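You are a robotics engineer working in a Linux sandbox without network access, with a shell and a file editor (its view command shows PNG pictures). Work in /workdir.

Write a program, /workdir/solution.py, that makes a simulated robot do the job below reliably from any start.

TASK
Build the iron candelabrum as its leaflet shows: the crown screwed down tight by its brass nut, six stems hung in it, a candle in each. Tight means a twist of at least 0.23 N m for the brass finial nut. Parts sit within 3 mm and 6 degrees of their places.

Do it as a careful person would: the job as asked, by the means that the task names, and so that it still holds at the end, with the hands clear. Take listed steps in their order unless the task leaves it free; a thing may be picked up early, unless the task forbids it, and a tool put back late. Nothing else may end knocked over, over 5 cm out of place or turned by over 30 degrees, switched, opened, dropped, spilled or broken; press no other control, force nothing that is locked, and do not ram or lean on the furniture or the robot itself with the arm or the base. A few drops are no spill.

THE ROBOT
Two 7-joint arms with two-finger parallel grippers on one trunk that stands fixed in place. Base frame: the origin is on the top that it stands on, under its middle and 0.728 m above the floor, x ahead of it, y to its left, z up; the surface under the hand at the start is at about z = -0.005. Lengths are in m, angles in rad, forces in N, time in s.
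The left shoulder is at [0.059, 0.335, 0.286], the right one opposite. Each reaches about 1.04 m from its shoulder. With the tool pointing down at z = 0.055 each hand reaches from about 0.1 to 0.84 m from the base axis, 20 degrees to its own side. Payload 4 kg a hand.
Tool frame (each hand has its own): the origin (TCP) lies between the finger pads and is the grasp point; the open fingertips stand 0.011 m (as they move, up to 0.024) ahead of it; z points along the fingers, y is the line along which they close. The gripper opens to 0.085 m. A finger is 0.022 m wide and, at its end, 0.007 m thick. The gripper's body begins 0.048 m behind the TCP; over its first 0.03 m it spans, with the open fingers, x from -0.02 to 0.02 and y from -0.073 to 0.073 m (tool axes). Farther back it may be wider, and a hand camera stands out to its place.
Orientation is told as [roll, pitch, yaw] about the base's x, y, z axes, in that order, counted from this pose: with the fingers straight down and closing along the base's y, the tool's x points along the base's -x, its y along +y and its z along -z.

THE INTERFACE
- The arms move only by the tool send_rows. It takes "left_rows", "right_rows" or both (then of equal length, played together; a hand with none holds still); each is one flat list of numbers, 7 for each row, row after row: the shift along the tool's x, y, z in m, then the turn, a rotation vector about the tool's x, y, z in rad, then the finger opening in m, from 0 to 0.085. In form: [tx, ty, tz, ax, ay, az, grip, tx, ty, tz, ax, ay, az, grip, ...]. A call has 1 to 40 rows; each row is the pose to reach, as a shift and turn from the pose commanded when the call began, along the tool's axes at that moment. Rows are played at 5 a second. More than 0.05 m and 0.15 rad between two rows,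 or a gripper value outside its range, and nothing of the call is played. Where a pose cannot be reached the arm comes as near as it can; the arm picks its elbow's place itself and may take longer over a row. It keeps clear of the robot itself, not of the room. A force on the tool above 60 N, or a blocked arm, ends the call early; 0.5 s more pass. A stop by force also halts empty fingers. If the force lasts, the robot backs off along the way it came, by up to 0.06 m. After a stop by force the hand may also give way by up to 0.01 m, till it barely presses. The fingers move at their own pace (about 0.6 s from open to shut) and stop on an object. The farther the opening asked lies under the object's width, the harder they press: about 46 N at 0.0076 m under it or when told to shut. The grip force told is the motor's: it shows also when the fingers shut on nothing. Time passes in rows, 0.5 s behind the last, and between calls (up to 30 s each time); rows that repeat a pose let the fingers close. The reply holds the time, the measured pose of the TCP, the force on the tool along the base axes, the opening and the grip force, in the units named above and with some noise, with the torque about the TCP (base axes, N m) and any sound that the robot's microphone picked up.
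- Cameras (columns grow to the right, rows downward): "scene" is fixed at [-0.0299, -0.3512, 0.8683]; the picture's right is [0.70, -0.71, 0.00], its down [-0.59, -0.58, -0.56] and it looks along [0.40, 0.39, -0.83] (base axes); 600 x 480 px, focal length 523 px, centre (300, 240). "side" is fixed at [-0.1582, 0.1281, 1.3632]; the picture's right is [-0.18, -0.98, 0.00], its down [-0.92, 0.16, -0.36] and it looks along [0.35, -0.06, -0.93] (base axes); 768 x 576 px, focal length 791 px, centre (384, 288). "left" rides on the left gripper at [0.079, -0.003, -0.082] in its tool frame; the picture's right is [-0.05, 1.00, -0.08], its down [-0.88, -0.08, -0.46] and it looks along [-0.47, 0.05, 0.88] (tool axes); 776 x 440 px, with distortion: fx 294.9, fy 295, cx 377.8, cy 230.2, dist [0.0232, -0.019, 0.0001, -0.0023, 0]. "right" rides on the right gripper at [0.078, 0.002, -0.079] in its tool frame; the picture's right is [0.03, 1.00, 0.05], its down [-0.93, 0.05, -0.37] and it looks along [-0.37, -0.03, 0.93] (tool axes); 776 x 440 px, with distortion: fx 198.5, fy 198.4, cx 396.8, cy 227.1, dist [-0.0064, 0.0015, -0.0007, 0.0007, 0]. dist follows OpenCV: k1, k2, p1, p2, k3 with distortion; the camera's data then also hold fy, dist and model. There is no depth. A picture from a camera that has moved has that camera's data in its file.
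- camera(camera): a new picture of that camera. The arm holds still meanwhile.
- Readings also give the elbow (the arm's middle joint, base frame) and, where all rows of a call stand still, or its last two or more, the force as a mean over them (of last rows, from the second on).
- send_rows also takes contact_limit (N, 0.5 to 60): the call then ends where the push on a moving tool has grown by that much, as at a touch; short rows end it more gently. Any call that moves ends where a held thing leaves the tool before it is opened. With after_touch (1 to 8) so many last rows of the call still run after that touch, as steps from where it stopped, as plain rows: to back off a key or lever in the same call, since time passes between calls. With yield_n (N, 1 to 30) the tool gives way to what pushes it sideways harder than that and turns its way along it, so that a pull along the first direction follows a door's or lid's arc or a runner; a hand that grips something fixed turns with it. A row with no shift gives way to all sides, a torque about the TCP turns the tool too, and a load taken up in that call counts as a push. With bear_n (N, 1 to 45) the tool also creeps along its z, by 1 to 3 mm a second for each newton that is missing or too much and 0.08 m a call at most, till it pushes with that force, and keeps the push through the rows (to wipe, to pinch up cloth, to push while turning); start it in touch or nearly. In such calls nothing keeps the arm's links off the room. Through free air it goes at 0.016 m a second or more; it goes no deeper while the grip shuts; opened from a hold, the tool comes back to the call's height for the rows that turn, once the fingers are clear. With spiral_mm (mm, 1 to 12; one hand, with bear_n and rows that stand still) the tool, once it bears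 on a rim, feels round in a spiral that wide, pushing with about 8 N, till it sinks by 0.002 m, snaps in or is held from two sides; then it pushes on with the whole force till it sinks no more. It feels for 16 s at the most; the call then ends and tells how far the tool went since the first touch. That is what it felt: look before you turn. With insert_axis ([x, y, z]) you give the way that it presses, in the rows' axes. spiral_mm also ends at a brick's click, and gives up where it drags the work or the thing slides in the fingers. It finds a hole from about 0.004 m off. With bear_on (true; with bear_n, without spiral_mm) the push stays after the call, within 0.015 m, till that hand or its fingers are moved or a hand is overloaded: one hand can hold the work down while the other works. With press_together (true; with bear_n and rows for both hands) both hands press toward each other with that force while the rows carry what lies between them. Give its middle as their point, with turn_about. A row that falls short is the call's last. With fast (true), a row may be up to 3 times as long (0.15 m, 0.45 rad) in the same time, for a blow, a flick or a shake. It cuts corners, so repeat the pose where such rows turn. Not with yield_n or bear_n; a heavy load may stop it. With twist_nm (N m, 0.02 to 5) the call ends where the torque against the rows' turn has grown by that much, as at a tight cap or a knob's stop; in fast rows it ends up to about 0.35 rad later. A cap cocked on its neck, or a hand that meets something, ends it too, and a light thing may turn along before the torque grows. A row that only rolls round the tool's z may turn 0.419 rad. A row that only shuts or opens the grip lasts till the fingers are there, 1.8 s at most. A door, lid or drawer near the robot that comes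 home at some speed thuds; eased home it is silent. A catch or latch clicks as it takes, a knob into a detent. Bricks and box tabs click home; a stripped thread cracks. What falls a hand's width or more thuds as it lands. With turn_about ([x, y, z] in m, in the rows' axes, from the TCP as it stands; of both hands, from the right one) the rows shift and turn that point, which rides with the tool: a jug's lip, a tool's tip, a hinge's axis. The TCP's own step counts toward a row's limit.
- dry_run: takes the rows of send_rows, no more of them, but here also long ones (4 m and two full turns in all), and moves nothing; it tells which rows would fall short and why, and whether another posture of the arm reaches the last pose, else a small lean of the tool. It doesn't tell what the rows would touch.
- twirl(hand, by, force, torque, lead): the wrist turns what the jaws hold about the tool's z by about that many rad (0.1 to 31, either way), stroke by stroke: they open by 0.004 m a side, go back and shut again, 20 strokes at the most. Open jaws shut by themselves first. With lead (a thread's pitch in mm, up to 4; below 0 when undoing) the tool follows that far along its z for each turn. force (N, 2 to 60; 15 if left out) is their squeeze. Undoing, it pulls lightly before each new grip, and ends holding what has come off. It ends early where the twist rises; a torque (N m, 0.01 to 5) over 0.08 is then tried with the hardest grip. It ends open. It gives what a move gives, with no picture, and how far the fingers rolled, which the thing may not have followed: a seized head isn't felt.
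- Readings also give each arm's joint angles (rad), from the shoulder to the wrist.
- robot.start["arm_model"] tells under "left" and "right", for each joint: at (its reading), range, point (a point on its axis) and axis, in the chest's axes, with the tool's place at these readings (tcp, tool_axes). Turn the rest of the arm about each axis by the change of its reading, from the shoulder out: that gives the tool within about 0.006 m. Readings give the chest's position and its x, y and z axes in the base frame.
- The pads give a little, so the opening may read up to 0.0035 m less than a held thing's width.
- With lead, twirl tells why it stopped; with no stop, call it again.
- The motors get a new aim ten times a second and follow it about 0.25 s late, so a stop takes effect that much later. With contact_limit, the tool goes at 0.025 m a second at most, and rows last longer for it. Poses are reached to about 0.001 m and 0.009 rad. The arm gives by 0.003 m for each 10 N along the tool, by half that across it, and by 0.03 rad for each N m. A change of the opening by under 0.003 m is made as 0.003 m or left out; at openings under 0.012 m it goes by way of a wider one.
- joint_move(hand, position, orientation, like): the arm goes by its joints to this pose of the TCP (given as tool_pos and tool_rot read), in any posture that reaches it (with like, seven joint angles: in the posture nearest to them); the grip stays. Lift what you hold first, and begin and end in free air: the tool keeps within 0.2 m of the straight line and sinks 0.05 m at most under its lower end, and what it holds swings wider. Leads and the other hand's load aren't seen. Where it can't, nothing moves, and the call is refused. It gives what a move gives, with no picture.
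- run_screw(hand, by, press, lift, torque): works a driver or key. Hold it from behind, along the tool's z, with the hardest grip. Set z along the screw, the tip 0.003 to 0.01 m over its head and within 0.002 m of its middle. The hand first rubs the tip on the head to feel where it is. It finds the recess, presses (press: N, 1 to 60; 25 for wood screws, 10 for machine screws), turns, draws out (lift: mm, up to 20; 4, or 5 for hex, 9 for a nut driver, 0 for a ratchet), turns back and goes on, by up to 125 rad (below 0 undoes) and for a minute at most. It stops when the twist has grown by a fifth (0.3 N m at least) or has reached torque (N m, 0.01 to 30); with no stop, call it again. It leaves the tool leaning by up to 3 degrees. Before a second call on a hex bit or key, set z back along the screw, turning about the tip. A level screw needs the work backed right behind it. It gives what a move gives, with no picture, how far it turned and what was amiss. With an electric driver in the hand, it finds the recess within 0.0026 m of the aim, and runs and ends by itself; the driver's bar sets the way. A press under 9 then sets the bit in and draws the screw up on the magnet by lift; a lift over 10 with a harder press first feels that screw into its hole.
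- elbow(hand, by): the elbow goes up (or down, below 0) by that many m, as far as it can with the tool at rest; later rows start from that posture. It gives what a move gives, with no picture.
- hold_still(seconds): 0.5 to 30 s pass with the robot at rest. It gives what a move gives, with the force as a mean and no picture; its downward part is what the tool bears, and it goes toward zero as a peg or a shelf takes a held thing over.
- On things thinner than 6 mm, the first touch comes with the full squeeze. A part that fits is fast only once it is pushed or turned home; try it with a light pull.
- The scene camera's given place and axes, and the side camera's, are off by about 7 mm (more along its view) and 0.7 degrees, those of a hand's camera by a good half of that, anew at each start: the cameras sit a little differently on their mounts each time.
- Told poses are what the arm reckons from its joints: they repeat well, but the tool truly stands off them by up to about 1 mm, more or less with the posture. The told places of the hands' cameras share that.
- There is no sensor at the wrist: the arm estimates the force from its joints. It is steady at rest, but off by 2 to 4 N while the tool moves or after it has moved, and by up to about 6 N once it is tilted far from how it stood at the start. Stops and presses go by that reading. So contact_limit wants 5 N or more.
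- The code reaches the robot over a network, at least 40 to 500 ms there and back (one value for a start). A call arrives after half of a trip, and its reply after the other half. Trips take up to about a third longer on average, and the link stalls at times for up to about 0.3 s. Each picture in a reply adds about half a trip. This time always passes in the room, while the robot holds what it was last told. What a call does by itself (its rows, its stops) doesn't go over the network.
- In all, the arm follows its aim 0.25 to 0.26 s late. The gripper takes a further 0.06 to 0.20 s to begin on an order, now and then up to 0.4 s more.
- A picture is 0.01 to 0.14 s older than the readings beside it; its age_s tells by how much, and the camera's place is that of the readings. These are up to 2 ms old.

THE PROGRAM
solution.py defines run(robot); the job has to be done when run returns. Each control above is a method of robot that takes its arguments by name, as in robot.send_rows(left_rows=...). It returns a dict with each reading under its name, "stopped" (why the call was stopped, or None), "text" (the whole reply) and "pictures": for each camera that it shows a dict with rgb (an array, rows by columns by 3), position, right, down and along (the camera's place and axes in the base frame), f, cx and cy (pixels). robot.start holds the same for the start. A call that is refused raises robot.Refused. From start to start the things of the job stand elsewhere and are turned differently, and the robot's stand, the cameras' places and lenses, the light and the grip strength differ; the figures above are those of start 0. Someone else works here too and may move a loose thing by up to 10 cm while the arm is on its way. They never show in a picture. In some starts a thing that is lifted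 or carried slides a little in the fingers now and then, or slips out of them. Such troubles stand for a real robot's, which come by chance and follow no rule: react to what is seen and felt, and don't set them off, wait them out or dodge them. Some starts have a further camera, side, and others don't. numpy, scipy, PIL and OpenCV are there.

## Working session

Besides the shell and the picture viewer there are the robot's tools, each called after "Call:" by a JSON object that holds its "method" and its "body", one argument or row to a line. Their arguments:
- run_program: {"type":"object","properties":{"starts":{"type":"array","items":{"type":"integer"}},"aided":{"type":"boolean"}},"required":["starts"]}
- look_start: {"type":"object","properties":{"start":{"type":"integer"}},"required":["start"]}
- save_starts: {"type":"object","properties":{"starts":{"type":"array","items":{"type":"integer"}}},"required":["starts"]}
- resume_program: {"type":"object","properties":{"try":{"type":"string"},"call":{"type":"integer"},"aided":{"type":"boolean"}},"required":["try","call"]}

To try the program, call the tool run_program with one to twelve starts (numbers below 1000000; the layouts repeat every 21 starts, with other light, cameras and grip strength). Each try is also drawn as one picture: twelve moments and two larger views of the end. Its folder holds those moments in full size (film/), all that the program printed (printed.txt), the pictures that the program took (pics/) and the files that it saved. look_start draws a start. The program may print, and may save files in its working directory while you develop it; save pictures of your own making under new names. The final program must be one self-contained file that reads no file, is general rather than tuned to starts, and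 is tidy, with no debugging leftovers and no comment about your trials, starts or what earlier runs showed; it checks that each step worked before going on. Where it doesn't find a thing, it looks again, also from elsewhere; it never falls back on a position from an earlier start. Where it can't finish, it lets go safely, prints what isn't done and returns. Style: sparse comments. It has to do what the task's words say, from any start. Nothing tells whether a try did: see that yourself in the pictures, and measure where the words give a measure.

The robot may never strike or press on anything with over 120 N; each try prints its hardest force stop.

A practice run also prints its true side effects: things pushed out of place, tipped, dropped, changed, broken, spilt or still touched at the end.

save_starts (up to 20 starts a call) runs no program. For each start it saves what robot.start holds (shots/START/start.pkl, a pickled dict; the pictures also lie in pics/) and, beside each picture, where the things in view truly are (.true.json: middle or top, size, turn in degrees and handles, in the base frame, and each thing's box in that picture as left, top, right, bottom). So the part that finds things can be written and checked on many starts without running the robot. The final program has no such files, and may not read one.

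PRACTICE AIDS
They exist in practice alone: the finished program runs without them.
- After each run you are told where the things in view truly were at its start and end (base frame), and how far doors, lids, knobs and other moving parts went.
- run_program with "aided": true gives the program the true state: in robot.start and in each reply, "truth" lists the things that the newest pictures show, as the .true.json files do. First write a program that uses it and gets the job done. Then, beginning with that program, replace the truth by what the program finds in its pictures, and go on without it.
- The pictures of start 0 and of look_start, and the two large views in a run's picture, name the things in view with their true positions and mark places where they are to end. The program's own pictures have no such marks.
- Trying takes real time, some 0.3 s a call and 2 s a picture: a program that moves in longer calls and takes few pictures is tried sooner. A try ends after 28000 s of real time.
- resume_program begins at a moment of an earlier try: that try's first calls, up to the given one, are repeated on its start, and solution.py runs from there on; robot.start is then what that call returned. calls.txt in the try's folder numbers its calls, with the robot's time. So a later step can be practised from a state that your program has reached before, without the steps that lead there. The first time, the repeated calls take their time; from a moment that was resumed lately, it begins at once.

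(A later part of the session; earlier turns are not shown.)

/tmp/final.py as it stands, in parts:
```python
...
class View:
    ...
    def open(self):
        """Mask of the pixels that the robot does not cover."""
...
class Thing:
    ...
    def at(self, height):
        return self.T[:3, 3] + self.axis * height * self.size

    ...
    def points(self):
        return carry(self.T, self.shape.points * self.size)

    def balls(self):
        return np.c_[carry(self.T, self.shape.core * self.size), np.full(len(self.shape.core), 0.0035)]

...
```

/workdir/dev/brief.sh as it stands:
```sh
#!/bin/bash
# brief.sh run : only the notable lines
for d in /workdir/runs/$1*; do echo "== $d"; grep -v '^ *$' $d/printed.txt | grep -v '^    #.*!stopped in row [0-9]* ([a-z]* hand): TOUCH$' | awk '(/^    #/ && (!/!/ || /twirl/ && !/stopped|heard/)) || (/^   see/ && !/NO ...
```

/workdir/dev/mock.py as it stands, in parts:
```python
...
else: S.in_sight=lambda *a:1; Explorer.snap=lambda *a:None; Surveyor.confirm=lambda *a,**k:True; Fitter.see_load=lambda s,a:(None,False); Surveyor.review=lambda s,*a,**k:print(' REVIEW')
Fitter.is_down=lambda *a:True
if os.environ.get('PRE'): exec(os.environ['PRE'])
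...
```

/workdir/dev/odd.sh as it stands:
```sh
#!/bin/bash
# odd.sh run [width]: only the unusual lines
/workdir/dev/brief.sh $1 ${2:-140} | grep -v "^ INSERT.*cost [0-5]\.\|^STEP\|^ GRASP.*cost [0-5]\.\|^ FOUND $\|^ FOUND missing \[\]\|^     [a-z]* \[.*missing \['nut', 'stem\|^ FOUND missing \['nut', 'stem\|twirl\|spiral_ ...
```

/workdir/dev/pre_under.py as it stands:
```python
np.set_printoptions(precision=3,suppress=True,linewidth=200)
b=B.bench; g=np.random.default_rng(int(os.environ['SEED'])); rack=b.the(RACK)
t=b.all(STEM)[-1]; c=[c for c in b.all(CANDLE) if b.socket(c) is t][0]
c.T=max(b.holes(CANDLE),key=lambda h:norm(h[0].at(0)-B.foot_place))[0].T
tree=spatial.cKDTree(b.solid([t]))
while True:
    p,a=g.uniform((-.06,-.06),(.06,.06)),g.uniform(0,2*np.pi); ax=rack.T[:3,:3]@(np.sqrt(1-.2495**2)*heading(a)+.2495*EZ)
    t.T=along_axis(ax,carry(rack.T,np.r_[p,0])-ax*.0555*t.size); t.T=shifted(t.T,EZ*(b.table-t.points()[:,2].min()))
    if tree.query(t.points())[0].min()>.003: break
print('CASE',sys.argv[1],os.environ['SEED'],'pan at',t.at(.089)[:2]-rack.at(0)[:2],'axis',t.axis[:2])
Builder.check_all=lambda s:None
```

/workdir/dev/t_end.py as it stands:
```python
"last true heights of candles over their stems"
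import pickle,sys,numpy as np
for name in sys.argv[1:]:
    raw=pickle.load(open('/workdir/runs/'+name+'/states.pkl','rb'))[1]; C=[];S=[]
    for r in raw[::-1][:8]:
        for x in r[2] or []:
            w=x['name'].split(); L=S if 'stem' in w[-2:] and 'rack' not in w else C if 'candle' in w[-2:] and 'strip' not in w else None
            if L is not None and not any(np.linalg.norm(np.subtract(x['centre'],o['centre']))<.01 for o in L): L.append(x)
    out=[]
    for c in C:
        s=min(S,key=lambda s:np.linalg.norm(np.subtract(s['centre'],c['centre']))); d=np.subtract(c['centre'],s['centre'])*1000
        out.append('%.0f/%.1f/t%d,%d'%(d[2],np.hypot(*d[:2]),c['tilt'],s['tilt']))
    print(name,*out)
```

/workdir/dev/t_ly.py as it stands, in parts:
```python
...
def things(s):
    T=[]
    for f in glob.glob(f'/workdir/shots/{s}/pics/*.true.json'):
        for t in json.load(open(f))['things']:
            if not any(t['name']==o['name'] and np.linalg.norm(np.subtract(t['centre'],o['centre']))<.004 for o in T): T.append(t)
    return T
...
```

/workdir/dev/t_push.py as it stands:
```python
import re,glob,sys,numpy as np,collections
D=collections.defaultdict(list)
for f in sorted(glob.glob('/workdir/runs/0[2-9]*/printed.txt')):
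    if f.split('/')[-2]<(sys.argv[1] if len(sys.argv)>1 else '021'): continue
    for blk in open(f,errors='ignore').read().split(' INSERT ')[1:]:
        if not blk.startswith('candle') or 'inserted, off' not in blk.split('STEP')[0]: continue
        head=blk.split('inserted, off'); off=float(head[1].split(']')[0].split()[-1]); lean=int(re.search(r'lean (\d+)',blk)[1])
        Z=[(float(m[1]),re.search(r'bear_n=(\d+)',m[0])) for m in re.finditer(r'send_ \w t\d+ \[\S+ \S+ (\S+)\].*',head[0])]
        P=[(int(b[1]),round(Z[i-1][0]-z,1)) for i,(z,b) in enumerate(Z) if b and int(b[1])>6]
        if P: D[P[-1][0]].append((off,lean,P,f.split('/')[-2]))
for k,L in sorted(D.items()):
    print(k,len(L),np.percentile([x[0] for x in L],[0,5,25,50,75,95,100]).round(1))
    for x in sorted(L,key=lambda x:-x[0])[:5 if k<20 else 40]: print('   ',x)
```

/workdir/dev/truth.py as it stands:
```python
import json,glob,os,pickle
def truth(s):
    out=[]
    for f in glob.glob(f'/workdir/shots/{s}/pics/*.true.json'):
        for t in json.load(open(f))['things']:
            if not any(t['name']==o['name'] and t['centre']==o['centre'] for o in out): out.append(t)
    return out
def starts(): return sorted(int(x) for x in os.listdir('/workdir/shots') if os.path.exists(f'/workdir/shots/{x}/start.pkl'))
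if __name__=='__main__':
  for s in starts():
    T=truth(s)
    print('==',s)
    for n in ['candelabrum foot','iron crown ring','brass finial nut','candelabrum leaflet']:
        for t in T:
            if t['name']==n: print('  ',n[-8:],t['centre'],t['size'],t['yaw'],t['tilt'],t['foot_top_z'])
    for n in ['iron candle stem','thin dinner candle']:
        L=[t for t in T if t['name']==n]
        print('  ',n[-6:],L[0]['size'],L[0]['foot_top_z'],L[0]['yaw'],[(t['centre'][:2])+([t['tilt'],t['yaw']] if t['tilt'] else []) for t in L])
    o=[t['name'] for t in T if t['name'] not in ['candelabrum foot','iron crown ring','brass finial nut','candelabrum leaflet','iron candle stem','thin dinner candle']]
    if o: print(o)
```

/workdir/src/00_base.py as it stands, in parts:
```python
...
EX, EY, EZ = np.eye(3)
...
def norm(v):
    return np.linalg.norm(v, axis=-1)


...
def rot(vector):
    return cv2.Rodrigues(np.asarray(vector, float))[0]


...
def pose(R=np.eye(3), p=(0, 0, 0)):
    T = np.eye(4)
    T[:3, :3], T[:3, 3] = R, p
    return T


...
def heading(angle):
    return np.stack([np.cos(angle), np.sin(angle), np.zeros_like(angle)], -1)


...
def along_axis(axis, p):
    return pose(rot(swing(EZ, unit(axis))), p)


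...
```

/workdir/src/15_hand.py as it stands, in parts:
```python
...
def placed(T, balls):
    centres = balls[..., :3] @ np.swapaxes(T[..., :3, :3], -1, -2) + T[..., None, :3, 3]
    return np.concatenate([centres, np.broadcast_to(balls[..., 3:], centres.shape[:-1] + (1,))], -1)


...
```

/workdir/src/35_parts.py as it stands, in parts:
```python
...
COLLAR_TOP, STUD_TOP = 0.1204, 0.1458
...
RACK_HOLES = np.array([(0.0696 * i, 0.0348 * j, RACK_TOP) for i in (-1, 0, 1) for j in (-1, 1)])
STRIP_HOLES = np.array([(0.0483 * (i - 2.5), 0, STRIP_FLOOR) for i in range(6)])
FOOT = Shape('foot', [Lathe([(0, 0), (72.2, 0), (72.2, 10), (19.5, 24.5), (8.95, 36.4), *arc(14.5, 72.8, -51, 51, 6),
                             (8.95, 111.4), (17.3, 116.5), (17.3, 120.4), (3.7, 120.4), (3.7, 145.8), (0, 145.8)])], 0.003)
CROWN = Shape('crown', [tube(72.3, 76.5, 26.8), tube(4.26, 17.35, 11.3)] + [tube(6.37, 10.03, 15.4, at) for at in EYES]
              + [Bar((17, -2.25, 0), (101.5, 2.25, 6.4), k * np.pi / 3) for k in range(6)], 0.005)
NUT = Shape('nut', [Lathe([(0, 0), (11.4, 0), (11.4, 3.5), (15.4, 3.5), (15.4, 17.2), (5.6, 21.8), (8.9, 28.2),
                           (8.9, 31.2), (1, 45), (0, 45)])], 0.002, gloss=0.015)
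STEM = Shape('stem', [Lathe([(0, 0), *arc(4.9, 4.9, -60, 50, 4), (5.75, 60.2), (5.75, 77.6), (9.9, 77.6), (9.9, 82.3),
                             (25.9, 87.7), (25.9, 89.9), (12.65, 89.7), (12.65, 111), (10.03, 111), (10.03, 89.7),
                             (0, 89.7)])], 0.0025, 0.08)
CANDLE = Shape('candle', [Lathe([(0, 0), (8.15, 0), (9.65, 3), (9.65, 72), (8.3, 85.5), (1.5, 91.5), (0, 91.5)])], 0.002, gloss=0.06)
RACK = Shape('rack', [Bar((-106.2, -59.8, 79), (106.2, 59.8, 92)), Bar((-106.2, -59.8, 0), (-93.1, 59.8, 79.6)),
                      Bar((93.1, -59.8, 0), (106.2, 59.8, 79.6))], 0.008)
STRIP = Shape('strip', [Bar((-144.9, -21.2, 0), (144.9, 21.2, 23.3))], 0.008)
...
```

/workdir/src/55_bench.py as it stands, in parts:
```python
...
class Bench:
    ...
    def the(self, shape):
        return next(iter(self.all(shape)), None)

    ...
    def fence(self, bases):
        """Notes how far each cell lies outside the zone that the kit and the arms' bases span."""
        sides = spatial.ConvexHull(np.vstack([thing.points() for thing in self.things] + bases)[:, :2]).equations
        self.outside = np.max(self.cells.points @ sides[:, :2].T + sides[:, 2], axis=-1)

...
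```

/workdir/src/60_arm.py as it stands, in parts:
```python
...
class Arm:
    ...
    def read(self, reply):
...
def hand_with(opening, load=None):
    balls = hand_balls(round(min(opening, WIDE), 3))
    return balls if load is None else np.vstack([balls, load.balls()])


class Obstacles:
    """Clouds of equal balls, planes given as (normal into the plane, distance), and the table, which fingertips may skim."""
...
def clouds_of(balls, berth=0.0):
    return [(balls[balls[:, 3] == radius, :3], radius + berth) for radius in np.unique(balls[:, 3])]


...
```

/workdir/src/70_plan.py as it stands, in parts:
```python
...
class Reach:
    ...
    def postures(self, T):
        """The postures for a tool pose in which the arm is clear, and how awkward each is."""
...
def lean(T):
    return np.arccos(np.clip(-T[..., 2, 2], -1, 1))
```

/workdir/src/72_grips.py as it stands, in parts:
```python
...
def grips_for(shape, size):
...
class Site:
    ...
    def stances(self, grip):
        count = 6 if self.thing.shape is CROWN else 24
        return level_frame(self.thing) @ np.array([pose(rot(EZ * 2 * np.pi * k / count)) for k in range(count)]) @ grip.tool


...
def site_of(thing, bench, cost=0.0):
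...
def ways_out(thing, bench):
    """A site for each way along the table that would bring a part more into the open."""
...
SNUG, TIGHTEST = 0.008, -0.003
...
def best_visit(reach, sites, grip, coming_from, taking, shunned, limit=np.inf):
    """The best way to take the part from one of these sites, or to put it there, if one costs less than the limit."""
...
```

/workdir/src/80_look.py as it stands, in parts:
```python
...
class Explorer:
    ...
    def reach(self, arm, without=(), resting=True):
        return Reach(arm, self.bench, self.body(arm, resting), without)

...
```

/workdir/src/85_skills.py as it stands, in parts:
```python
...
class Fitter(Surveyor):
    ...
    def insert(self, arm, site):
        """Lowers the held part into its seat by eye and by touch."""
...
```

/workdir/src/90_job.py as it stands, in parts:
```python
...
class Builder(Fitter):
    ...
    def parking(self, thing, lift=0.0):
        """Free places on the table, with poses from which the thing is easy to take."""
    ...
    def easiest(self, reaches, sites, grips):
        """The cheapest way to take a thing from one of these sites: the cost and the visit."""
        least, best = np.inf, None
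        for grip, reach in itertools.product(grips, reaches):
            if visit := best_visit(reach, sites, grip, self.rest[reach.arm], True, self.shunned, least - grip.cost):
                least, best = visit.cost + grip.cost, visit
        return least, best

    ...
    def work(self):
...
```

```bash
cd /workdir && grep GRASP /tmp/under_021_start15_10.txt | head -2| cut -c1-130; cat > /tmp/pre.py <<'EOF'
exec(open('/workdir/dev/pre_under.py').read())
print(t.at(0),t.at(.1),norm(t.balls()[:,None,:2]-b.trunk[:,:2]).min())
for s in ways_out(t,b): print(s.ways[0][1][0],round(s.cost,1))
sys.exit()
EOF
SEED=10 PRE="exec(open('/tmp/pre.py').read())" python dev/mock.py 021_start15 $(grep '^STEP' runs/021_start15/printed.txt | tail -1 | cut -d' ' -f4)
```

```text
 GRASP stem [398.6 -217.5 -5.8] t75.6 right cost 41.1 lean 55 w24/32 way [-29.6 -40.3 3.0]
 GRASP stem [369.0 -257.8 -5.8] t75.6 right cost 25.1 lean 50 w24/32 way [-35.5 -48.3 3.0]
CASE 021_start15 10 pan at [-0.023 -0.024] axis [-0.78   0.574]
[ 0.399 -0.218 -0.006] [ 0.324 -0.162  0.018] 0.2998404595516916
[ 0.119 -0.013  0.003] 4.2
[0.11  0.048 0.003] 4.8
[-0.08   0.009  0.003] 6.5
[-0.064  0.047  0.003] 6.9
[-0.05   0.006  0.003] 8.0
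[ 0.08  -0.009  0.003] 9.2
[0.073 0.032 0.003] 9.4
[-0.04   0.03   0.003] 9.4
[-0.097  0.071  0.003] 10.3
[0.071 0.097 0.003] 11.0
[-0.046 -0.02   0.003] 15.9
[-0.048  0.11   0.003] 23.1
[-0.119  0.013  0.003] 28.8
[-0.03  -0.04   0.003] 29.1
```

Call:
{"method": "run_program", "body": {
  "starts": [1015,1014],
  "aided": true
}}

```text
start 1015: the program ran to its end; ended at 1363 s after 565 calls; force stops 0; side effects: none; picture: runs/041_start1015/film.png
truly, at the start (base frame, m): candelabrum foot middle [0.224, -0.031, 0.064], turned 72.0 degrees; iron crown ring middle [0.256, 0.276, 0.007], turned 177.0 degrees; iron candle stem middle [0.281, -0.192, 0.061], turned -96.0 degrees; thin dinner candle middle [0.162, -0.14, 0.043], turned -96.0 degrees; iron candle stem middle [0.275, -0.258, 0.061], turned -96.0 degrees; thin dinner candle middle [0.158, -0.186, 0.043], turned -96.0 degrees; iron candle stem middle [0.268, -0.325, 0.061], turned -96.0 degrees; thin dinner candle middle [0.153, -0.232, 0.043], turned -96.0 degrees; iron candle stem middle [0.348, -0.198, 0.061], turned -96.0 degrees; thin dinner candle middle [0.148, -0.278, 0.043], turned -96.0 degrees; iron candle stem middle [0.464, -0.257, 0.01], turned -101.0 degrees; thin dinner candle middle [0.144, -0.324, 0.043], turned -96.0 degrees; iron candle stem middle [0.335, -0.332, 0.061], turned -96.0 degrees; thin dinner candle middle [0.139, -0.371, 0.043], turned -96.0 degrees; brass finial nut middle [0.088, 0.01, 0.009], turned -57.0 degrees; opened merlot bottle middle [0.481, -0.448, 0.146], turned 129.0 degrees
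truly, at the end (base frame, m): candelabrum foot middle [0.307, 0.026, 0.064], turned 73.0 degrees; iron crown ring middle [0.308, 0.026, 0.123], turned -160.0 degrees; iron candle stem middle [0.389, -0.043, 0.103], turned -85.0 degrees; thin dinner candle middle [0.289, -0.08, 0.18], turned -85.0 degrees; iron candle stem middle [0.226, 0.094, 0.103], turned -40.0 degrees; thin dinner candle middle [0.39, -0.043, 0.179], turned -70.0 degrees; iron candle stem middle [0.289, -0.08, 0.103], turned -115.0 degrees; thin dinner candle middle [0.208, -0.011, 0.179], turned -70.0 degrees; iron candle stem middle [0.408, 0.062, 0.103], turned -115.0 degrees; thin dinner candle middle [0.408, 0.062, 0.179], turned -24.0 degrees; iron candle stem middle [0.326, 0.132, 0.103], turned 143.0 degrees; thin dinner candle middle [0.226, 0.094, 0.179], turned -115.0 degrees; iron candle stem middle [0.208, -0.011, 0.103], turned -85.0 degrees; thin dinner candle middle [0.326, 0.132, 0.179], turned -55.0 degrees; brass finial nut middle [0.307, 0.026, 0.142], turned -14.0 degrees; carafe middle [0.089, 0.519, 0.114], turned 106.0 degrees

start 1014: the program ran to its end; ended at 1316 s after 527 calls; force stops 0; side effects: none; picture: runs/041_start1014/film.png
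truly, at the start (base frame, m): candelabrum foot middle [0.411, 0.219, 0.065], turned -157.0 degrees; iron crown ring middle [0.26, 0.434, 0.007], turned -7.0 degrees; iron candle stem middle [0.433, -0.047, 0.062], turned -85.0 degrees; thin dinner candle middle [0.303, -0.017, 0.044], turned -85.0 degrees; iron candle stem middle [0.438, -0.115, 0.062], turned -85.0 degrees; thin dinner candle middle [0.307, -0.064, 0.044], turned -85.0 degrees; iron candle stem middle [0.444, -0.183, 0.062], turned -85.0 degrees; thin dinner candle middle [0.312, -0.111, 0.044], turned -85.0 degrees; iron candle stem middle [0.501, -0.041, 0.062], turned -85.0 degrees; thin dinner candle middle [0.316, -0.159, 0.044], turned -85.0 degrees; iron candle stem middle [0.585, -0.064, 0.01], turned 32.0 degrees; thin dinner candle middle [0.32, -0.206, 0.044], turned -85.0 degrees; iron candle stem middle [0.546, -0.202, 0.062], turned -33.0 degrees; thin dinner candle middle [0.324, -0.253, 0.044], turned -85.0 degrees; brass finial nut middle [0.182, 0.147, 0.009], turned -117.0 degrees; candelabrum leaflet middle [0.615, 0.27, 0.114], turned -83.0 degrees
truly, at the end (base frame, m): candelabrum foot middle [0.411, 0.219, 0.065], turned -169.0 degrees; iron crown ring middle [0.411, 0.219, 0.125], turned -21.0 degrees; iron candle stem middle [0.512, 0.178, 0.105], turned -79.0 degrees; thin dinner candle middle [0.428, 0.11, 0.183], turned -67.0 degrees; iron candle stem middle [0.427, 0.111, 0.105], turned -78.0 degrees; thin dinner candle middle [0.327, 0.15, 0.183], turned -67.0 degrees; iron candle stem middle [0.326, 0.15, 0.105], turned -112.0 degrees; thin dinner candle middle [0.513, 0.177, 0.183], turned -35.0 degrees; iron candle stem middle [0.497, 0.286, 0.105], turned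 -51.0 degrees; thin dinner candle middle [0.497, 0.286, 0.183], turned -21.0 degrees; iron candle stem middle [0.395, 0.326, 0.105], turned 105.0 degrees; thin dinner candle middle [0.396, 0.326, 0.183], turned -21.0 degrees; iron candle stem middle [0.31, 0.258, 0.105], turned 51.0 degrees; thin dinner candle middle [0.31, 0.258, 0.183], turned -97.0 degrees; brass finial nut middle [0.411, 0.219, 0.145], turned 94.0 degrees; turned oak post middle [0.161, -0.605, 0.068], turned -85.0 degrees
```

```bash
cd /workdir && dev/odd.sh 040_start1015 150 | head -30; dev/odd.sh 040_start1014 150 | head -20; python dev/t_push.py 040; python dev/t_end.py 040_start1015 040_start1014
```

```text
== /workdir/runs/040_start1015*
== /workdir/runs/040_start1014*
11 6 [-1.6 -1.5 -0.8 -0.1  0.3  0.4  0.4]
    (0.4, 0, [(11, 0.1)], '041_start1015')
    (0.3, 30, [(11, 0.1)], '041_start1015')
    (0.2, 45, [(11, 0.2)], '041_start1015')
    (-0.4, 14, [(11, 0.0)], '041_start1015')
    (-1.0, 14, [(11, 0.1)], '041_start1015')
20 3 [-1.1 -1.  -0.8 -0.6 -0.4 -0.2 -0.2]
    (-0.2, 0, [(11, 3.5), (20, 1.2)], '041_start1014')
    (-0.6, 0, [(11, 7.7), (20, 0.0)], '041_start1014')
    (-1.1, 0, [(11, 5.6), (20, 0.1)], '041_start1014')
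25 3 [-1.3 -1.2 -1.  -0.8 -0.6 -0.4 -0.4]
    (-0.4, 0, [(11, 3.9), (20, 5.6), (25, 0.5)], '041_start1014')
    (-0.8, 0, [(11, 1.9), (20, 6.7), (25, 1.0)], '041_start1014')
    (-1.3, 0, [(11, 0.4), (20, 13.9), (25, 0.4)], '041_start1014')grep: /workdir/runs/040_start1015*/printed.txt: No such file or directory
grep: /workdir/runs/040_start1014*/printed.txt: No such file or directory
Traceback (most recent call last):
  File "/workdir/dev/t_end.py", line 4, in <module>
    raw=pickle.load(open('/workdir/runs/'+name+'/states.pkl','rb'))[1]; C=[];S=[]
                    ~~~~^^^^^^^^^^^^^^^^^^^^^^^^^^^^^^^^^^^^^^^^^^
FileNotFoundError: [Errno 2] No such file or directory: '/workdir/runs/040_start1015/states.pkl'
```

```bash
cd /workdir && dev/odd.sh 041_start1015 150 | head -30; dev/odd.sh 041_start1014 150 | head -20; python dev/t_end.py 041_start1015 041_start1014
```

```text
== /workdir/runs/041_start1015
     strip [150.4 -255.4 -4.5] t0.0 m0.60 missing ['crown', 'nut', 'stem', 'candle'] hints ['[256.6 274.8 23.2]']
 FOUND missing ['crown', 'nut', 'stem', 'candle'] hints ['[255.8 275.2 23.7]']
     candle [162.3 -140.5 0.8] t0.1 m0.57 missing ['crown'] hints ['[255.7 275.2 23.9]']
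   see foot [237.6 -12.2 -4.8] t0.0 moved [3.9 -0.2 -0.2] m0.17 n1 NOT SEEN  TRUE [15.4 9.2 -1.0] t0
the foot is not where it should be
 GRASP nut [73.7 24.5 8.1] t91.8 left cost 10.4 lean 46 w29/44 way [57.5 -17.1 3.0]
 SLOW jump by 1.3
 SLOW jump by 1.1
The candelabrum is built.
END t1363 cpu143 calls 565 pics 128
== /workdir/runs/041_start1014
   see stem [159.9 222.7 -3.1] t75.6 moved [4.3 2.2 0.7] m0.25 n1 NOT SEEN  TRUE [-5.9 2.9 -0.4] t76
the stem is not where it should be
The candelabrum is built.
END t1316 cpu108 calls 527 pics 128
041_start1015 77/0.0/t1,0 76/1.0/t0,0 76/0.0/t0,0 76/0.0/t0,0 76/0.0/t0,0 76/0.0/t0,0 108/1.4/t0,0 126/2.2/t1,0
041_start1014 78/1.4/t1,0 78/1.0/t0,0 78/1.4/t3,0 78/0.0/t0,0 78/1.0/t0,0 78/0.0/t1,0 110/2.0/t1,0
```

```bash
cd /workdir && grep -a "^     stem\|^     rack\|GRASP stem" runs/041_start1014/printed.txt | cut -c1-110 | head -16; python - <<'EOF'
import sys; sys.path.insert(0,'dev')
from truth import *
for s in (2104,2106):
    print([(t['centre'],t['tilt'],t['yaw']) for t in truth(s) if 'stem' in t['name']])
EOF
```

```text
     rack [472.1 -111.8 -6.4] t0.0 m0.68 
     stem [443.8 -182.8 8.0] t0.2 m0.61 
     stem [437.8 -114.8 7.9] t0.2 m0.62 
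     stem [500.6 -41.0 8.0] t0.2 m0.59 
     stem [432.1 -46.9 7.7] t0.1 m0.60 
     stem [543.8 -202.5 7.8] t1.3 m0.66 
     stem [577.8 -11.9 -2.8] t75.9 m0.67 
 GRASP stem [543.8 -202.5 7.8] t1.3 right cost 1.8 lean 1 w25/43 way [11.8 1.9 3.0]
 GRASP stem [432.1 -46.9 7.7] t0.1 left cost 1.9 lean 0 w25/43 way [0.2 0.1 80.0]
 GRASP stem [500.6 -41.0 8.0] t0.2 left cost 1.0 lean 0 w25/43 way [-0.2 0.2 80.0]
 GRASP stem [437.8 -114.8 7.9] t0.2 left cost 1.2 lean 0 w25/43 way [0.3 0.1 80.0]
 GRASP stem [443.8 -182.8 8.0] t0.2 left cost 1.3 lean 0 w25/43 way [0.2 0.1 80.0]
 GRASP stem [577.8 -11.9 -2.8] t75.9 right cost 1.4 lean 14 w5/23 way [0.0 0.0 110.0]
     stem [158.0 225.1 -3.1] t75.9 m0.68 missing [] hints []
 GRASP stem [158.0 225.1 -3.1] t75.9 left cost 2.1 lean 33 w25/43 way [0.0 0.0 110.0]
[([0.423, -0.01, 0.069], 0, -84.0), ([0.43, -0.081, 0.069], 0, -84.0), ([0.41, -0.198, 0.069], 2, 126.0), ([0.588, 0.031, 0.014], 76, -71.0), ([0.502, -0.074, 0.069], 0, -84.0), ([0.595, -0.162, 0.014], 76, -175.0)]
[([0.433, -0.047, 0.062], 0, -85.0), ([0.438, -0.115, 0.062], 0, -85.0), ([0.444, -0.183, 0.062], 0, -85.0), ([0.501, -0.041, 0.062], 0, -85.0), ([0.583, -0.042, 0.01], 76, 32.0), ([0.548, -0.202, 0.062], 3, -33.0)]
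```

Call:
{"method": "save_starts", "body": {
  "starts": [2120,2121,2122,2123,2124,2125,2126,2127,2128,2129,2130,2131,2132,2133,2134,2135,2136,2137,2138,2139]
}}

```text
shots/2120: start.pkl, pics/000_scene.true.json, pics/000_right.true.json, pics/000_left.true.json, pics/000_side.true.json
shots/2121: start.pkl, pics/000_scene.true.json, pics/000_right.true.json, pics/000_left.true.json, pics/000_side.true.json
shots/2122: start.pkl, pics/000_scene.true.json, pics/000_right.true.json, pics/000_left.true.json, pics/000_side.true.json
shots/2123: start.pkl, pics/000_scene.true.json, pics/000_right.true.json, pics/000_left.true.json, pics/000_side.true.json
start 2124: the simulator could not run this start; take another
shots/2125: start.pkl, pics/000_scene.true.json, pics/000_right.true.json, pics/000_left.true.json, pics/000_side.true.json
shots/2126: start.pkl, pics/000_scene.true.json, pics/000_right.true.json, pics/000_left.true.json, pics/000_side.true.json
shots/2127: start.pkl, pics/000_scene.true.json, pics/000_right.true.json, pics/000_left.true.json, pics/000_side.true.json
shots/2128: start.pkl, pics/000_scene.true.json, pics/000_right.true.json, pics/000_left.true.json, pics/000_side.true.json
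shots/2129: start.pkl, pics/000_scene.true.json, pics/000_right.true.json, pics/000_left.true.json, pics/000_side.true.json
shots/2130: start.pkl, pics/000_scene.true.json, pics/000_right.true.json, pics/000_left.true.json, pics/000_side.true.json
shots/2131: start.pkl, pics/000_scene.true.json, pics/000_right.true.json, pics/000_left.true.json, pics/000_side.true.json
shots/2132: start.pkl, pics/000_scene.true.json, pics/000_right.true.json, pics/000_left.true.json, pics/000_side.true.json
shots/2133: start.pkl, pics/000_scene.true.json, pics/000_right.true.json, pics/000_left.true.json, pics/000_side.true.json
shots/2134: start.pkl, pics/000_scene.true.json, pics/000_right.true.json, pics/000_left.true.json, pics/000_side.true.json
shots/2135: start.pkl, pics/000_scene.true.json, pics/000_right.true.json, pics/000_left.true.json, pics/000_side.true.json
shots/2136: start.pkl, pics/000_scene.true.json, pics/000_right.true.json, pics/000_left.true.json, pics/000_side.true.json
shots/2137: start.pkl, pics/000_scene.true.json, pics/000_right.true.json, pics/000_left.true.json, pics/000_side.true.json
shots/2138: start.pkl, pics/000_scene.true.json, pics/000_right.true.json, pics/000_left.true.json, pics/000_side.true.json
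shots/2139: start.pkl, pics/000_scene.true.json, pics/000_right.true.json, pics/000_left.true.json, pics/000_side.true.json
```

Call:
{"method": "save_starts", "body": {
  "starts": [2140,2141,2142,2143,2144,2145,2146,2147,2148,2149,2150,2151,2152,2153,2154,2155,2156,2157,2158,2159]
}}

```text
shots/2140: start.pkl, pics/000_scene.true.json, pics/000_right.true.json, pics/000_left.true.json, pics/000_side.true.json
shots/2141: start.pkl, pics/000_scene.true.json, pics/000_right.true.json, pics/000_left.true.json, pics/000_side.true.json
shots/2142: start.pkl, pics/000_scene.true.json, pics/000_right.true.json, pics/000_left.true.json, pics/000_side.true.json
shots/2143: start.pkl, pics/000_scene.true.json, pics/000_right.true.json, pics/000_left.true.json, pics/000_side.true.json
shots/2144: start.pkl, pics/000_scene.true.json, pics/000_right.true.json, pics/000_left.true.json, pics/000_side.true.json
start 2145: the simulator could not run this start; take another
shots/2146: start.pkl, pics/000_scene.true.json, pics/000_right.true.json, pics/000_left.true.json, pics/000_side.true.json
shots/2147: start.pkl, pics/000_scene.true.json, pics/000_right.true.json, pics/000_left.true.json, pics/000_side.true.json
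shots/2148: start.pkl, pics/000_scene.true.json, pics/000_right.true.json, pics/000_left.true.json, pics/000_side.true.json
shots/2149: start.pkl, pics/000_scene.true.json, pics/000_right.true.json, pics/000_left.true.json, pics/000_side.true.json
shots/2150: start.pkl, pics/000_scene.true.json, pics/000_right.true.json, pics/000_left.true.json, pics/000_side.true.json
shots/2151: start.pkl, pics/000_scene.true.json, pics/000_right.true.json, pics/000_left.true.json, pics/000_side.true.json
shots/2152: start.pkl, pics/000_scene.true.json, pics/000_right.true.json, pics/000_left.true.json, pics/000_side.true.json
shots/2153: start.pkl, pics/000_scene.true.json, pics/000_right.true.json, pics/000_left.true.json, pics/000_side.true.json
shots/2154: start.pkl, pics/000_scene.true.json, pics/000_right.true.json, pics/000_left.true.json, pics/000_side.true.json
start 2155: the simulator could not run this start; take another
shots/2156: start.pkl, pics/000_scene.true.json, pics/000_right.true.json, pics/000_left.true.json, pics/000_side.true.json
start 2157: the simulator could not run this start; take another
shots/2158: start.pkl, pics/000_scene.true.json, pics/000_right.true.json, pics/000_left.true.json, pics/000_side.true.json
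shots/2159: start.pkl, pics/000_scene.true.json, pics/000_right.true.json, pics/000_left.true.json, pics/000_side.true.json
```

```bash
cd /workdir && cat > dev/pre_truth.py <<'EOF'
np.set_printoptions(precision=3,suppress=True,linewidth=200)
sys.path.insert(0,'/workdir/dev'); from truth import truth
b=B.bench; seed=int(os.environ['SEED']); TT=truth(seed); sel=lambda w:[t for t in TT if w in t['name']]
f=sel('foot')[0]; old=b.the(FOOT).at(0); b.size=f['size'][2]/STUD_TOP; b.table=f['centre'][2]-f['size'][2]/2; z=b.size
flat=lambda k,p,yaw:Thing(k,pose(rot(EZ*np.radians(yaw)),(*p[:2],b.table)),z)
def holder(k,L,holes):
    o=b.the(k); P=np.array([t['centre'][:2] for t in L if t['tilt']==0]); yaw=np.median([t['yaw'] for t in L if t['tilt']==0]); H=(holes*z@rot(EZ*np.radians(yaw)).T)[:,:2]
    c=min((p-h for p in P for h in H),key=lambda c:np.minimum(norm(P[:,None]-H-c).min(1),.01).sum()+.05*norm(c-o.at(0)[:2]))
    return flat(k,c,yaw),norm(c-o.at(0)[:2])
(rack,d1),(strip,d2)=holder(RACK,sel('stem'),RACK_HOLES),holder(STRIP,sel('dinner'),STRIP_HOLES)
def small(k,t):
    ti=np.radians(t['tilt']); ax=np.sin(ti)*heading(np.radians(t['yaw'])+OFF[k])+np.cos(ti)*EZ if t['tilt']>30 else EZ
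    return Thing(k,along_axis(ax,t['centre']-ax*k.points[:,2].max()*z/2),z)
OFF={NUT:0,STEM:0,CANDLE:0}
b.things=[flat(FOOT,f['centre'],0),flat(CROWN,sel('crown')[0]['centre'],sel('crown')[0]['yaw']),rack,strip]
g=np.random.default_rng(seed)
for k,w in ((CANDLE,'dinner'),(STEM,'stem'),(NUT,'nut')):
    for t in sorted(sel(w),key=lambda t:t['tilt']):
        room=Obstacles([(np.vstack([x.points() for x in b.things]),0)]+clouds_of(b.trunk),[],-1).room
        C=[small(k,dict(t,yaw=y)) for y in g.uniform(0,360,30 if t['tilt']>30 else 1)]
        b.things.append(max(C,key=lambda c:min(room(c.balls()),.002)))
b.clutter=b.clutter[spatial.cKDTree(np.vstack([x.points() for x in b.things])).query(b.clutter)[0]>.02]
b.fence([a.chain.shoulder for a in B.arms]); B.crown_place=b.the(CROWN).at(0)
print('CASE',sys.argv[1],seed,'shift %.0f %.0f %.0f'%(1e3*norm((old-f['centre'])[:2]),1e3*d1,1e3*d2),'n',len(b.things))
Builder.check_all=lambda s:None
EOF
cat > dev/t_truth.sh <<'EOF'
#!/bin/bash
cd /workdir
one(){ r=$(ls runs/*/map.pkl | cut -d/ -f2 | awk -F start -v s=$1 '$2%21==s%21 && $1!~/^0(33|35|37)/' | tail -1); o=/tmp/truth_$1.txt; SEED=$1 PRE="exec(open('/workdir/dev/pre_truth.py').read())" OMP_NUM_THREADS=1 timeout 900 python dev/mock.py $r > $o 2>&1; echo "$(grep CASE $o) grasps $(grep -c 'GRASP' $o) noway $(grep -c 'no free' $o) worst $(grep -o 'cost [0-9.]*' $o | cut -d' ' -f2 | sort -n | tail -1) $(tail -1 $o | cut -c1-50)"; }
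export -f one
for x in "$@"; do echo $x; done | xargs -P2 -L1 bash -c 'one $0'
EOF
chmod +x dev/t_truth.sh; dev/t_truth.sh 2100 2101 2102 2103
```

```text
CASE 029_start64 2101 shift 1 1 2 n 17 grasps 15 noway 0 worst 7.7 UNDONE [] t1350 cpu37
CASE 027_start21 2100 shift 105 120 122 n 17 grasps 15 noway 0 worst 9.0 UNDONE [] t633 cpu40
CASE 029_start23 2102 shift 1 0 0 n 17 grasps 17 noway 0 worst 6.0 UNDONE [] t1408 cpu39
CASE 029_start24 2103 shift 1 1 0 n 17 grasps 16 noway 0 worst 7.0 UNDONE [] t1360 cpu52
```

```bash
cd /workdir && dev/t_truth.sh $(for s in $(seq 2104 2159); do [ -f shots/$s/start.pkl ] && echo $s; done) > /tmp/truth_all.out; wc -l < /tmp/truth_all.out; grep -v "noway 0 worst [0-9]\.. UNDONE \[\]" /tmp/truth_all.out
```

```text
Still running in the background as job /tmp/bash_jobs.1000/92ce7480ca8a (pid 19073).
```

```bash
cat /tmp/bash_jobs.1000/92ce7480ca8a/stdout /tmp/bash_jobs.1000/92ce7480ca8a/stderr
```

```text
51
CASE 039_start1020 2112 shift 101 107 106 n 17 grasps 17 noway 0 worst 15.2 AttributeError: 'NoneType' object has no attribute
CASE 021_start16 2116 shift 88 104 101 n 17 grasps 16 noway 0 worst 30.7 UNDONE [] t1380 cpu44
CASE 034_start206 2117 shift 190 34 23 n 17 grasps 13 noway 0 worst 24.3 UNDONE ['1 x stem not in place', '1 x candle not i
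CASE 022_start19 2119 shift 1 0 1 n 17 grasps 14 noway 0 worst 7.7 AttributeError: 'NoneType' object has no attribute
CASE 041_start1015 2128 shift 48 10 9 n 17 grasps 16 noway 0 worst 10.1 UNDONE [] t1331 cpu47
CASE 039_start1020 2133 shift 101 107 106 n 17 grasps 19 noway 0 worst 8.7 AttributeError: 'NoneType' object has no attribute
CASE 021_start16 2137 shift 48 56 48 n 17 grasps 3 noway 0 worst 1.9 UNDONE ['1 x nut not in place', '6 x stem not in p
CASE 034_start206 2138 shift 190 34 23 n 17 grasps 17 noway 0 worst 38.0 UNDONE [] t1343 cpu67
CASE 022_start19 2140 shift 1 0 1 n 17 grasps 14 noway 0 worst 7.3 AttributeError: 'NoneType' object has no attribute
CASE 029_start46 2146 shift 552 461 524 n 17 grasps 19 noway 0 worst 14.2 UNDONE [] t1415 cpu61
CASE 029_start72 2151 shift 1 12 12 n 17 grasps 16 noway 0 worst 15.0 UNDONE [] t1378 cpu42
CASE 039_start1020 2154 shift 1 1 1 n 17 grasps 17 noway 0 worst 8.2 AttributeError: 'NoneType' object has no attribute
```

```bash
cd /workdir; tail -22 /tmp/truth_2119.txt | cut -c1-150; for s in 2117 2137; do grep -v "inserted\|STEP" /tmp/truth_$s.txt | cut -c1-120 | head -14; done; python - <<'EOF'
import sys; sys.path.insert(0,'dev')
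from truth import *
for s in (2112,2133,2154,2116,2137,2117,2138,2146,2125):
    T=truth(s); print(s,s%21,[(t['name'][-5:],t['centre'][:2]) for t in T if t['tilt']>30 or 'foot' in t['name'] or 'crown' in t['name']])
EOF
```

```text
  File "/workdir/solution.py", line 2152, in take
    arm, thing = visit.arm, self.grasp(visit)
                            ~~~~~~~~~~^^^^^^^
  File "/workdir/solution.py", line 2676, in g
    r = f(s, *a, **k)
  File "/workdir/solution.py", line 2143, in grasp
    self.check_ends(thing, views)
    ~~~~~~~~~~~~~~~^^^^^^^^^^^^^^
  File "/workdir/solution.py", line 2124, in check_ends
    same, flipped = (fit(guess, views, slack(0.001, 0.003, 0.03), neighbours(candle, self.bench.things), guess.T[:3, :3])
    ^^^^^^^^^^^^^
  File "/workdir/solution.py", line 2124, in <genexpr>
    same, flipped = (fit(guess, views, slack(0.001, 0.003, 0.03), neighbours(candle, self.bench.things), guess.T[:3, :3])
                     ~~~^^^^^^^^^^^^^^^^^^^^^^^^^^^^^^^^^^^^^^^^^^^^^^^^^^^^^^^^^^^^^^^^^^^^^^^^^^^^^^^^^^^^^^^^^^^^^^^^^
  File "/workdir/solution.py", line 2682, in fit
    r = _fit0(*a, **k); _last.append(r); del _last[:-12]; return r
  File "/workdir/solution.py", line 646, in fit
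    seen = Evidence(changed(), views, others, pivot + frame @ total[:3], frame, spread, total[7], thin * (2 if searching else 1))
  File "/workdir/solution.py", line 584, in __init__
    if not view.sees(view.project(thing.points()[::len(thing.shape.points) // 12])).any():
           ^^^^^^^^^
AttributeError: 'NoneType' object has no attribute 'sees'
CASE 034_start206 2117 shift 190 34 23 n 17
 GRASP crown [407.0 330.0 -2.0] t0.0 left cost 1.8 lean 0 w3/21 way [0.0 0.0 110.0]
 INSERT crown [468.0 14.0 118.6] t0.0 left cost 24.3 lean 0 w3/21 way [0.0 0.0 29.4]
 GRASP nut [200.0 243.1 13.0] t90.0 left cost 3.1 lean 45 w31/42 way [0.0 0.0 110.0]
 INSERT nut [468.0 14.0 138.2] t0.0 left cost 3.5 lean 44 w31/49 way [0.0 -0.0 9.8]
 GRASP nut [468.0 14.0 138.2] t0.0 left cost 1.4 lean 0 w31/49 way [-0.0 0.0 9.8]
 GRASP stem [329.0 -204.0 -5.6] t0.0 left cost 0.6 lean 0 w25/43 way [0.0 0.0 110.0]
 INSERT stem [448.7 -95.6 56.3] t0.0 left cost 1.2 lean 0 w25/43 way [0.0 -0.0 81.7]
 GRASP stem [500.0 -116.0 12.4] t0.0 left cost 1.4 lean 0 w25/40 way [0.0 0.0 81.7]
 INSERT stem [553.2 -57.5 56.3] t0.0 left cost 1.0 lean 0 w25/43 way [0.0 -0.0 81.7]
 GRASP stem [496.0 -186.0 12.4] t0.0 right cost 1.7 lean 0 w25/43 way [0.0 0.0 81.7]
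 INSERT stem [363.5 -24.1 56.3] t0.0 right cost 1.2 lean 0 w25/43 way [0.0 -0.0 81.7]
 GRASP stem [422.0 -251.0 12.4] t0.0 right cost 1.1 lean 0 w25/43 way [0.0 0.0 81.7]
 INSERT stem [382.8 85.5 56.3] t0.0 right cost 1.7 lean 0 w25/43 way [0.0 -0.0 81.7]
CASE 021_start16 2137 shift 48 56 48 n 17
 GRASP nut [164.2 372.1 12.0] t90.0 right cost -0.5 lean 39 w30/45 way [24.8 43.4 3.0]
 GRASP nut [188.9 415.4 12.0] t90.0 right cost -3.4 lean 26 w30/48 way [21.6 12.6 3.0]
 GRASP crown [334.0 452.0 -2.5] t0.0 left cost 1.9 lean 0 w3/21 way [0.0 0.0 110.0]
 INSERT crown [272.0 213.0 115.6] t0.0 left cost 0.9 lean 0 w3/21 way [0.0 0.0 28.9]
UNDONE ['1 x nut not in place', '6 x stem not in place', '6 x candle not in place', 'the nut is not tight'] t96 cpu40
2112 12 [(' foot', [0.292, -0.113]), (' ring', [0.206, 0.161]), (' stem', [0.335, -0.467]), (' stem', [0.555, -0.292]), ('andle', [0.186, -0.495]), ('l nut', [0.322, 0.01])]
2133 12 [(' foot', [0.292, -0.113]), (' ring', [0.206, 0.161]), (' stem', [0.367, -0.474]), (' stem', [0.558, -0.285]), ('andle', [0.188, -0.407]), ('l nut', [0.322, 0.01])]
2154 12 [(' foot', [0.286, -0.213]), (' ring', [0.203, 0.072]), (' stem', [0.329, -0.573]), (' stem', [0.527, -0.392]), ('andle', [0.184, -0.519]), ('l nut', [0.316, -0.085])]
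2116 16 [(' foot', [0.285, 0.136]), (' ring', [0.248, 0.441]), (' stem', [0.497, -0.211]), ('l nut', [0.0, 0.251])]
2137 16 [(' foot', [0.272, 0.213]), (' ring', [0.334, 0.452]), (' stem', [0.543, -0.182]), ('l nut', [0.145, 0.383])]
2117 17 [(' foot', [0.468, 0.014]), (' ring', [0.407, 0.33]), ('l nut', [0.216, 0.259])]
2138 17 [(' foot', [0.468, 0.014]), (' ring', [0.407, 0.33]), (' stem', [0.409, -0.179]), ('l nut', [0.216, 0.259])]
2146 4 [(' foot', [0.399, -0.388]), (' ring', [0.283, -0.054]), (' stem', [0.626, -0.57]), (' stem', [0.595, -0.702]), ('l nut', [0.344, -0.226])]
2125 4 [(' foot', [0.37, 0.158]), (' ring', [0.328, 0.492]), (' stem', [0.6, -0.025]), (' stem', [0.591, -0.146]), ('l nut', [0.129, 0.242])]
```

```bash
cd /workdir; sed -i 's/^Fitter.is_down=lambda \*a:True/Fitter.is_down=lambda *a:True\nif not SMOKE: Fitter.check_ends=lambda *a:None/' dev/mock.py; cat > /tmp/pre.py <<'EOF'
exec(open('/workdir/dev/pre_truth.py').read())
def rep():
  nut=b.the(NUT); print('nut',nut.at(.022),'axis',nut.axis,'rest',B.rest[B.arms[0]],'detours',B.detours)
  reaches=[B.reach(a,[nut]) for a in B.arms]; site=site_of(nut,b); print('ways',site.ways[0])
  print('now',B.easiest(reaches,[site],grips_for(NUT,nut.size))[0])
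  for g in grips_for(NUT,nut.size):
    Ts=np.array([T for T in site.stances(g) if lean(T)<1.65])
    gaps=reaches[1].room(placed(Ts,hand_with(g.width+SNUG)))
    v=best_visit(reaches[1],[site],g,B.arms[1].q,True,B.shunned)
    print('tilt %.0f free %d'%(np.degrees(lean(g.tool)),(gaps>0).sum()),[sum(len(r.postures(T)[0])>0 for T in Ts[gaps>0]) for r in reaches],v and round(v.cost,1))
  print('parking',[(s.thing.at(0)[:2].round(2).tolist(),round(float(s.cost),1)) for s in B.parking(nut)][::3])
rep(); B.work(); rep(); sys.exit()
EOF
SEED=2137 PRE="exec(open('/tmp/pre.py').read())" python dev/mock.py 021_start16 | grep -v STEP | cut -c1-200
```

```text
CASE 021_start16 2137 shift 48 56 48 n 17
nut [0.145 0.383 0.012] axis [-0.869  0.495  0.   ] rest [-1.745 -0.092 -0.     1.469  0.     1.764 -0.   ] detours 0
ways (np.float64(0.0), [array([0.  , 0.  , 0.11])])
now inf
tilt 0 free 0 [0, 0] None
tilt 0 free 0 [0, 0] None
tilt 30 free 0 [0, 0] None
tilt 30 free 0 [0, 0] None
tilt 45 free 0 [0, 0] None
tilt 45 free 0 [0, 0] None
tilt 60 free 0 [0, 0] None
tilt 60 free 0 [0, 0] None
tilt 75 free 0 [0, 0] None
tilt 75 free 0 [0, 0] None
tilt 90 free 1 [0, 0] None
tilt 90 free 1 [0, 0] None
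parking [([0.4, 0.08], 2.0), ([0.25, 0.05], 3.1), ([0.41, 0.08], 5.1), ([0.24, 0.05], 5.5), ([0.34, 0.05], 6.4), ([0.41, 0.09], 10.3)]
 GRASP nut [164.2 372.1 12.0] t90.0 right cost -0.5 lean 39 w30/45 way [24.8 43.4 3.0]
 GRASP nut [188.9 415.4 12.0] t90.0 right cost -3.4 lean 26 w30/48 way [21.6 12.6 3.0]
 GRASP crown [334.0 452.0 -2.5] t0.0 left cost 1.9 lean 0 w3/21 way [0.0 0.0 110.0]
 INSERT crown [272.0 213.0 115.6] t0.0 left cost 0.9 lean 0 w3/21 way [0.0 0.0 28.9]
   inserted, off [-0.0 0.0 0.0]
nut [0.192 0.439 0.012] axis [-0.869  0.495  0.   ] rest [-1.745 -0.092 -0.     1.469  0.     1.764 -0.   ] detours 2
ways (np.float64(0.0), [array([0.  , 0.  , 0.11])])
now inf
tilt 0 free 0 [0, 0] None
tilt 0 free 0 [0, 0] None
tilt 30 free 0 [0, 0] None
tilt 30 free 1 [1, 0] None
tilt 45 free 1 [0, 0] None
tilt 45 free 1 [0, 0] None
tilt 60 free 1 [0, 0] None
tilt 60 free 1 [0, 0] None
tilt 75 free 1 [0, 0] None
tilt 75 free 1 [0, 0] None
tilt 90 free 2 [0, 0] None
tilt 90 free 2 [0, 0] None
parking [([0.42, 0.06], 2.0), ([0.26, 0.47], 5.0), ([0.26, 0.46], 7.2), ([0.35, 0.45], 13.2), ([0.34, 0.45], 13.9), ([0.27, 0.46], 20.3)]
```

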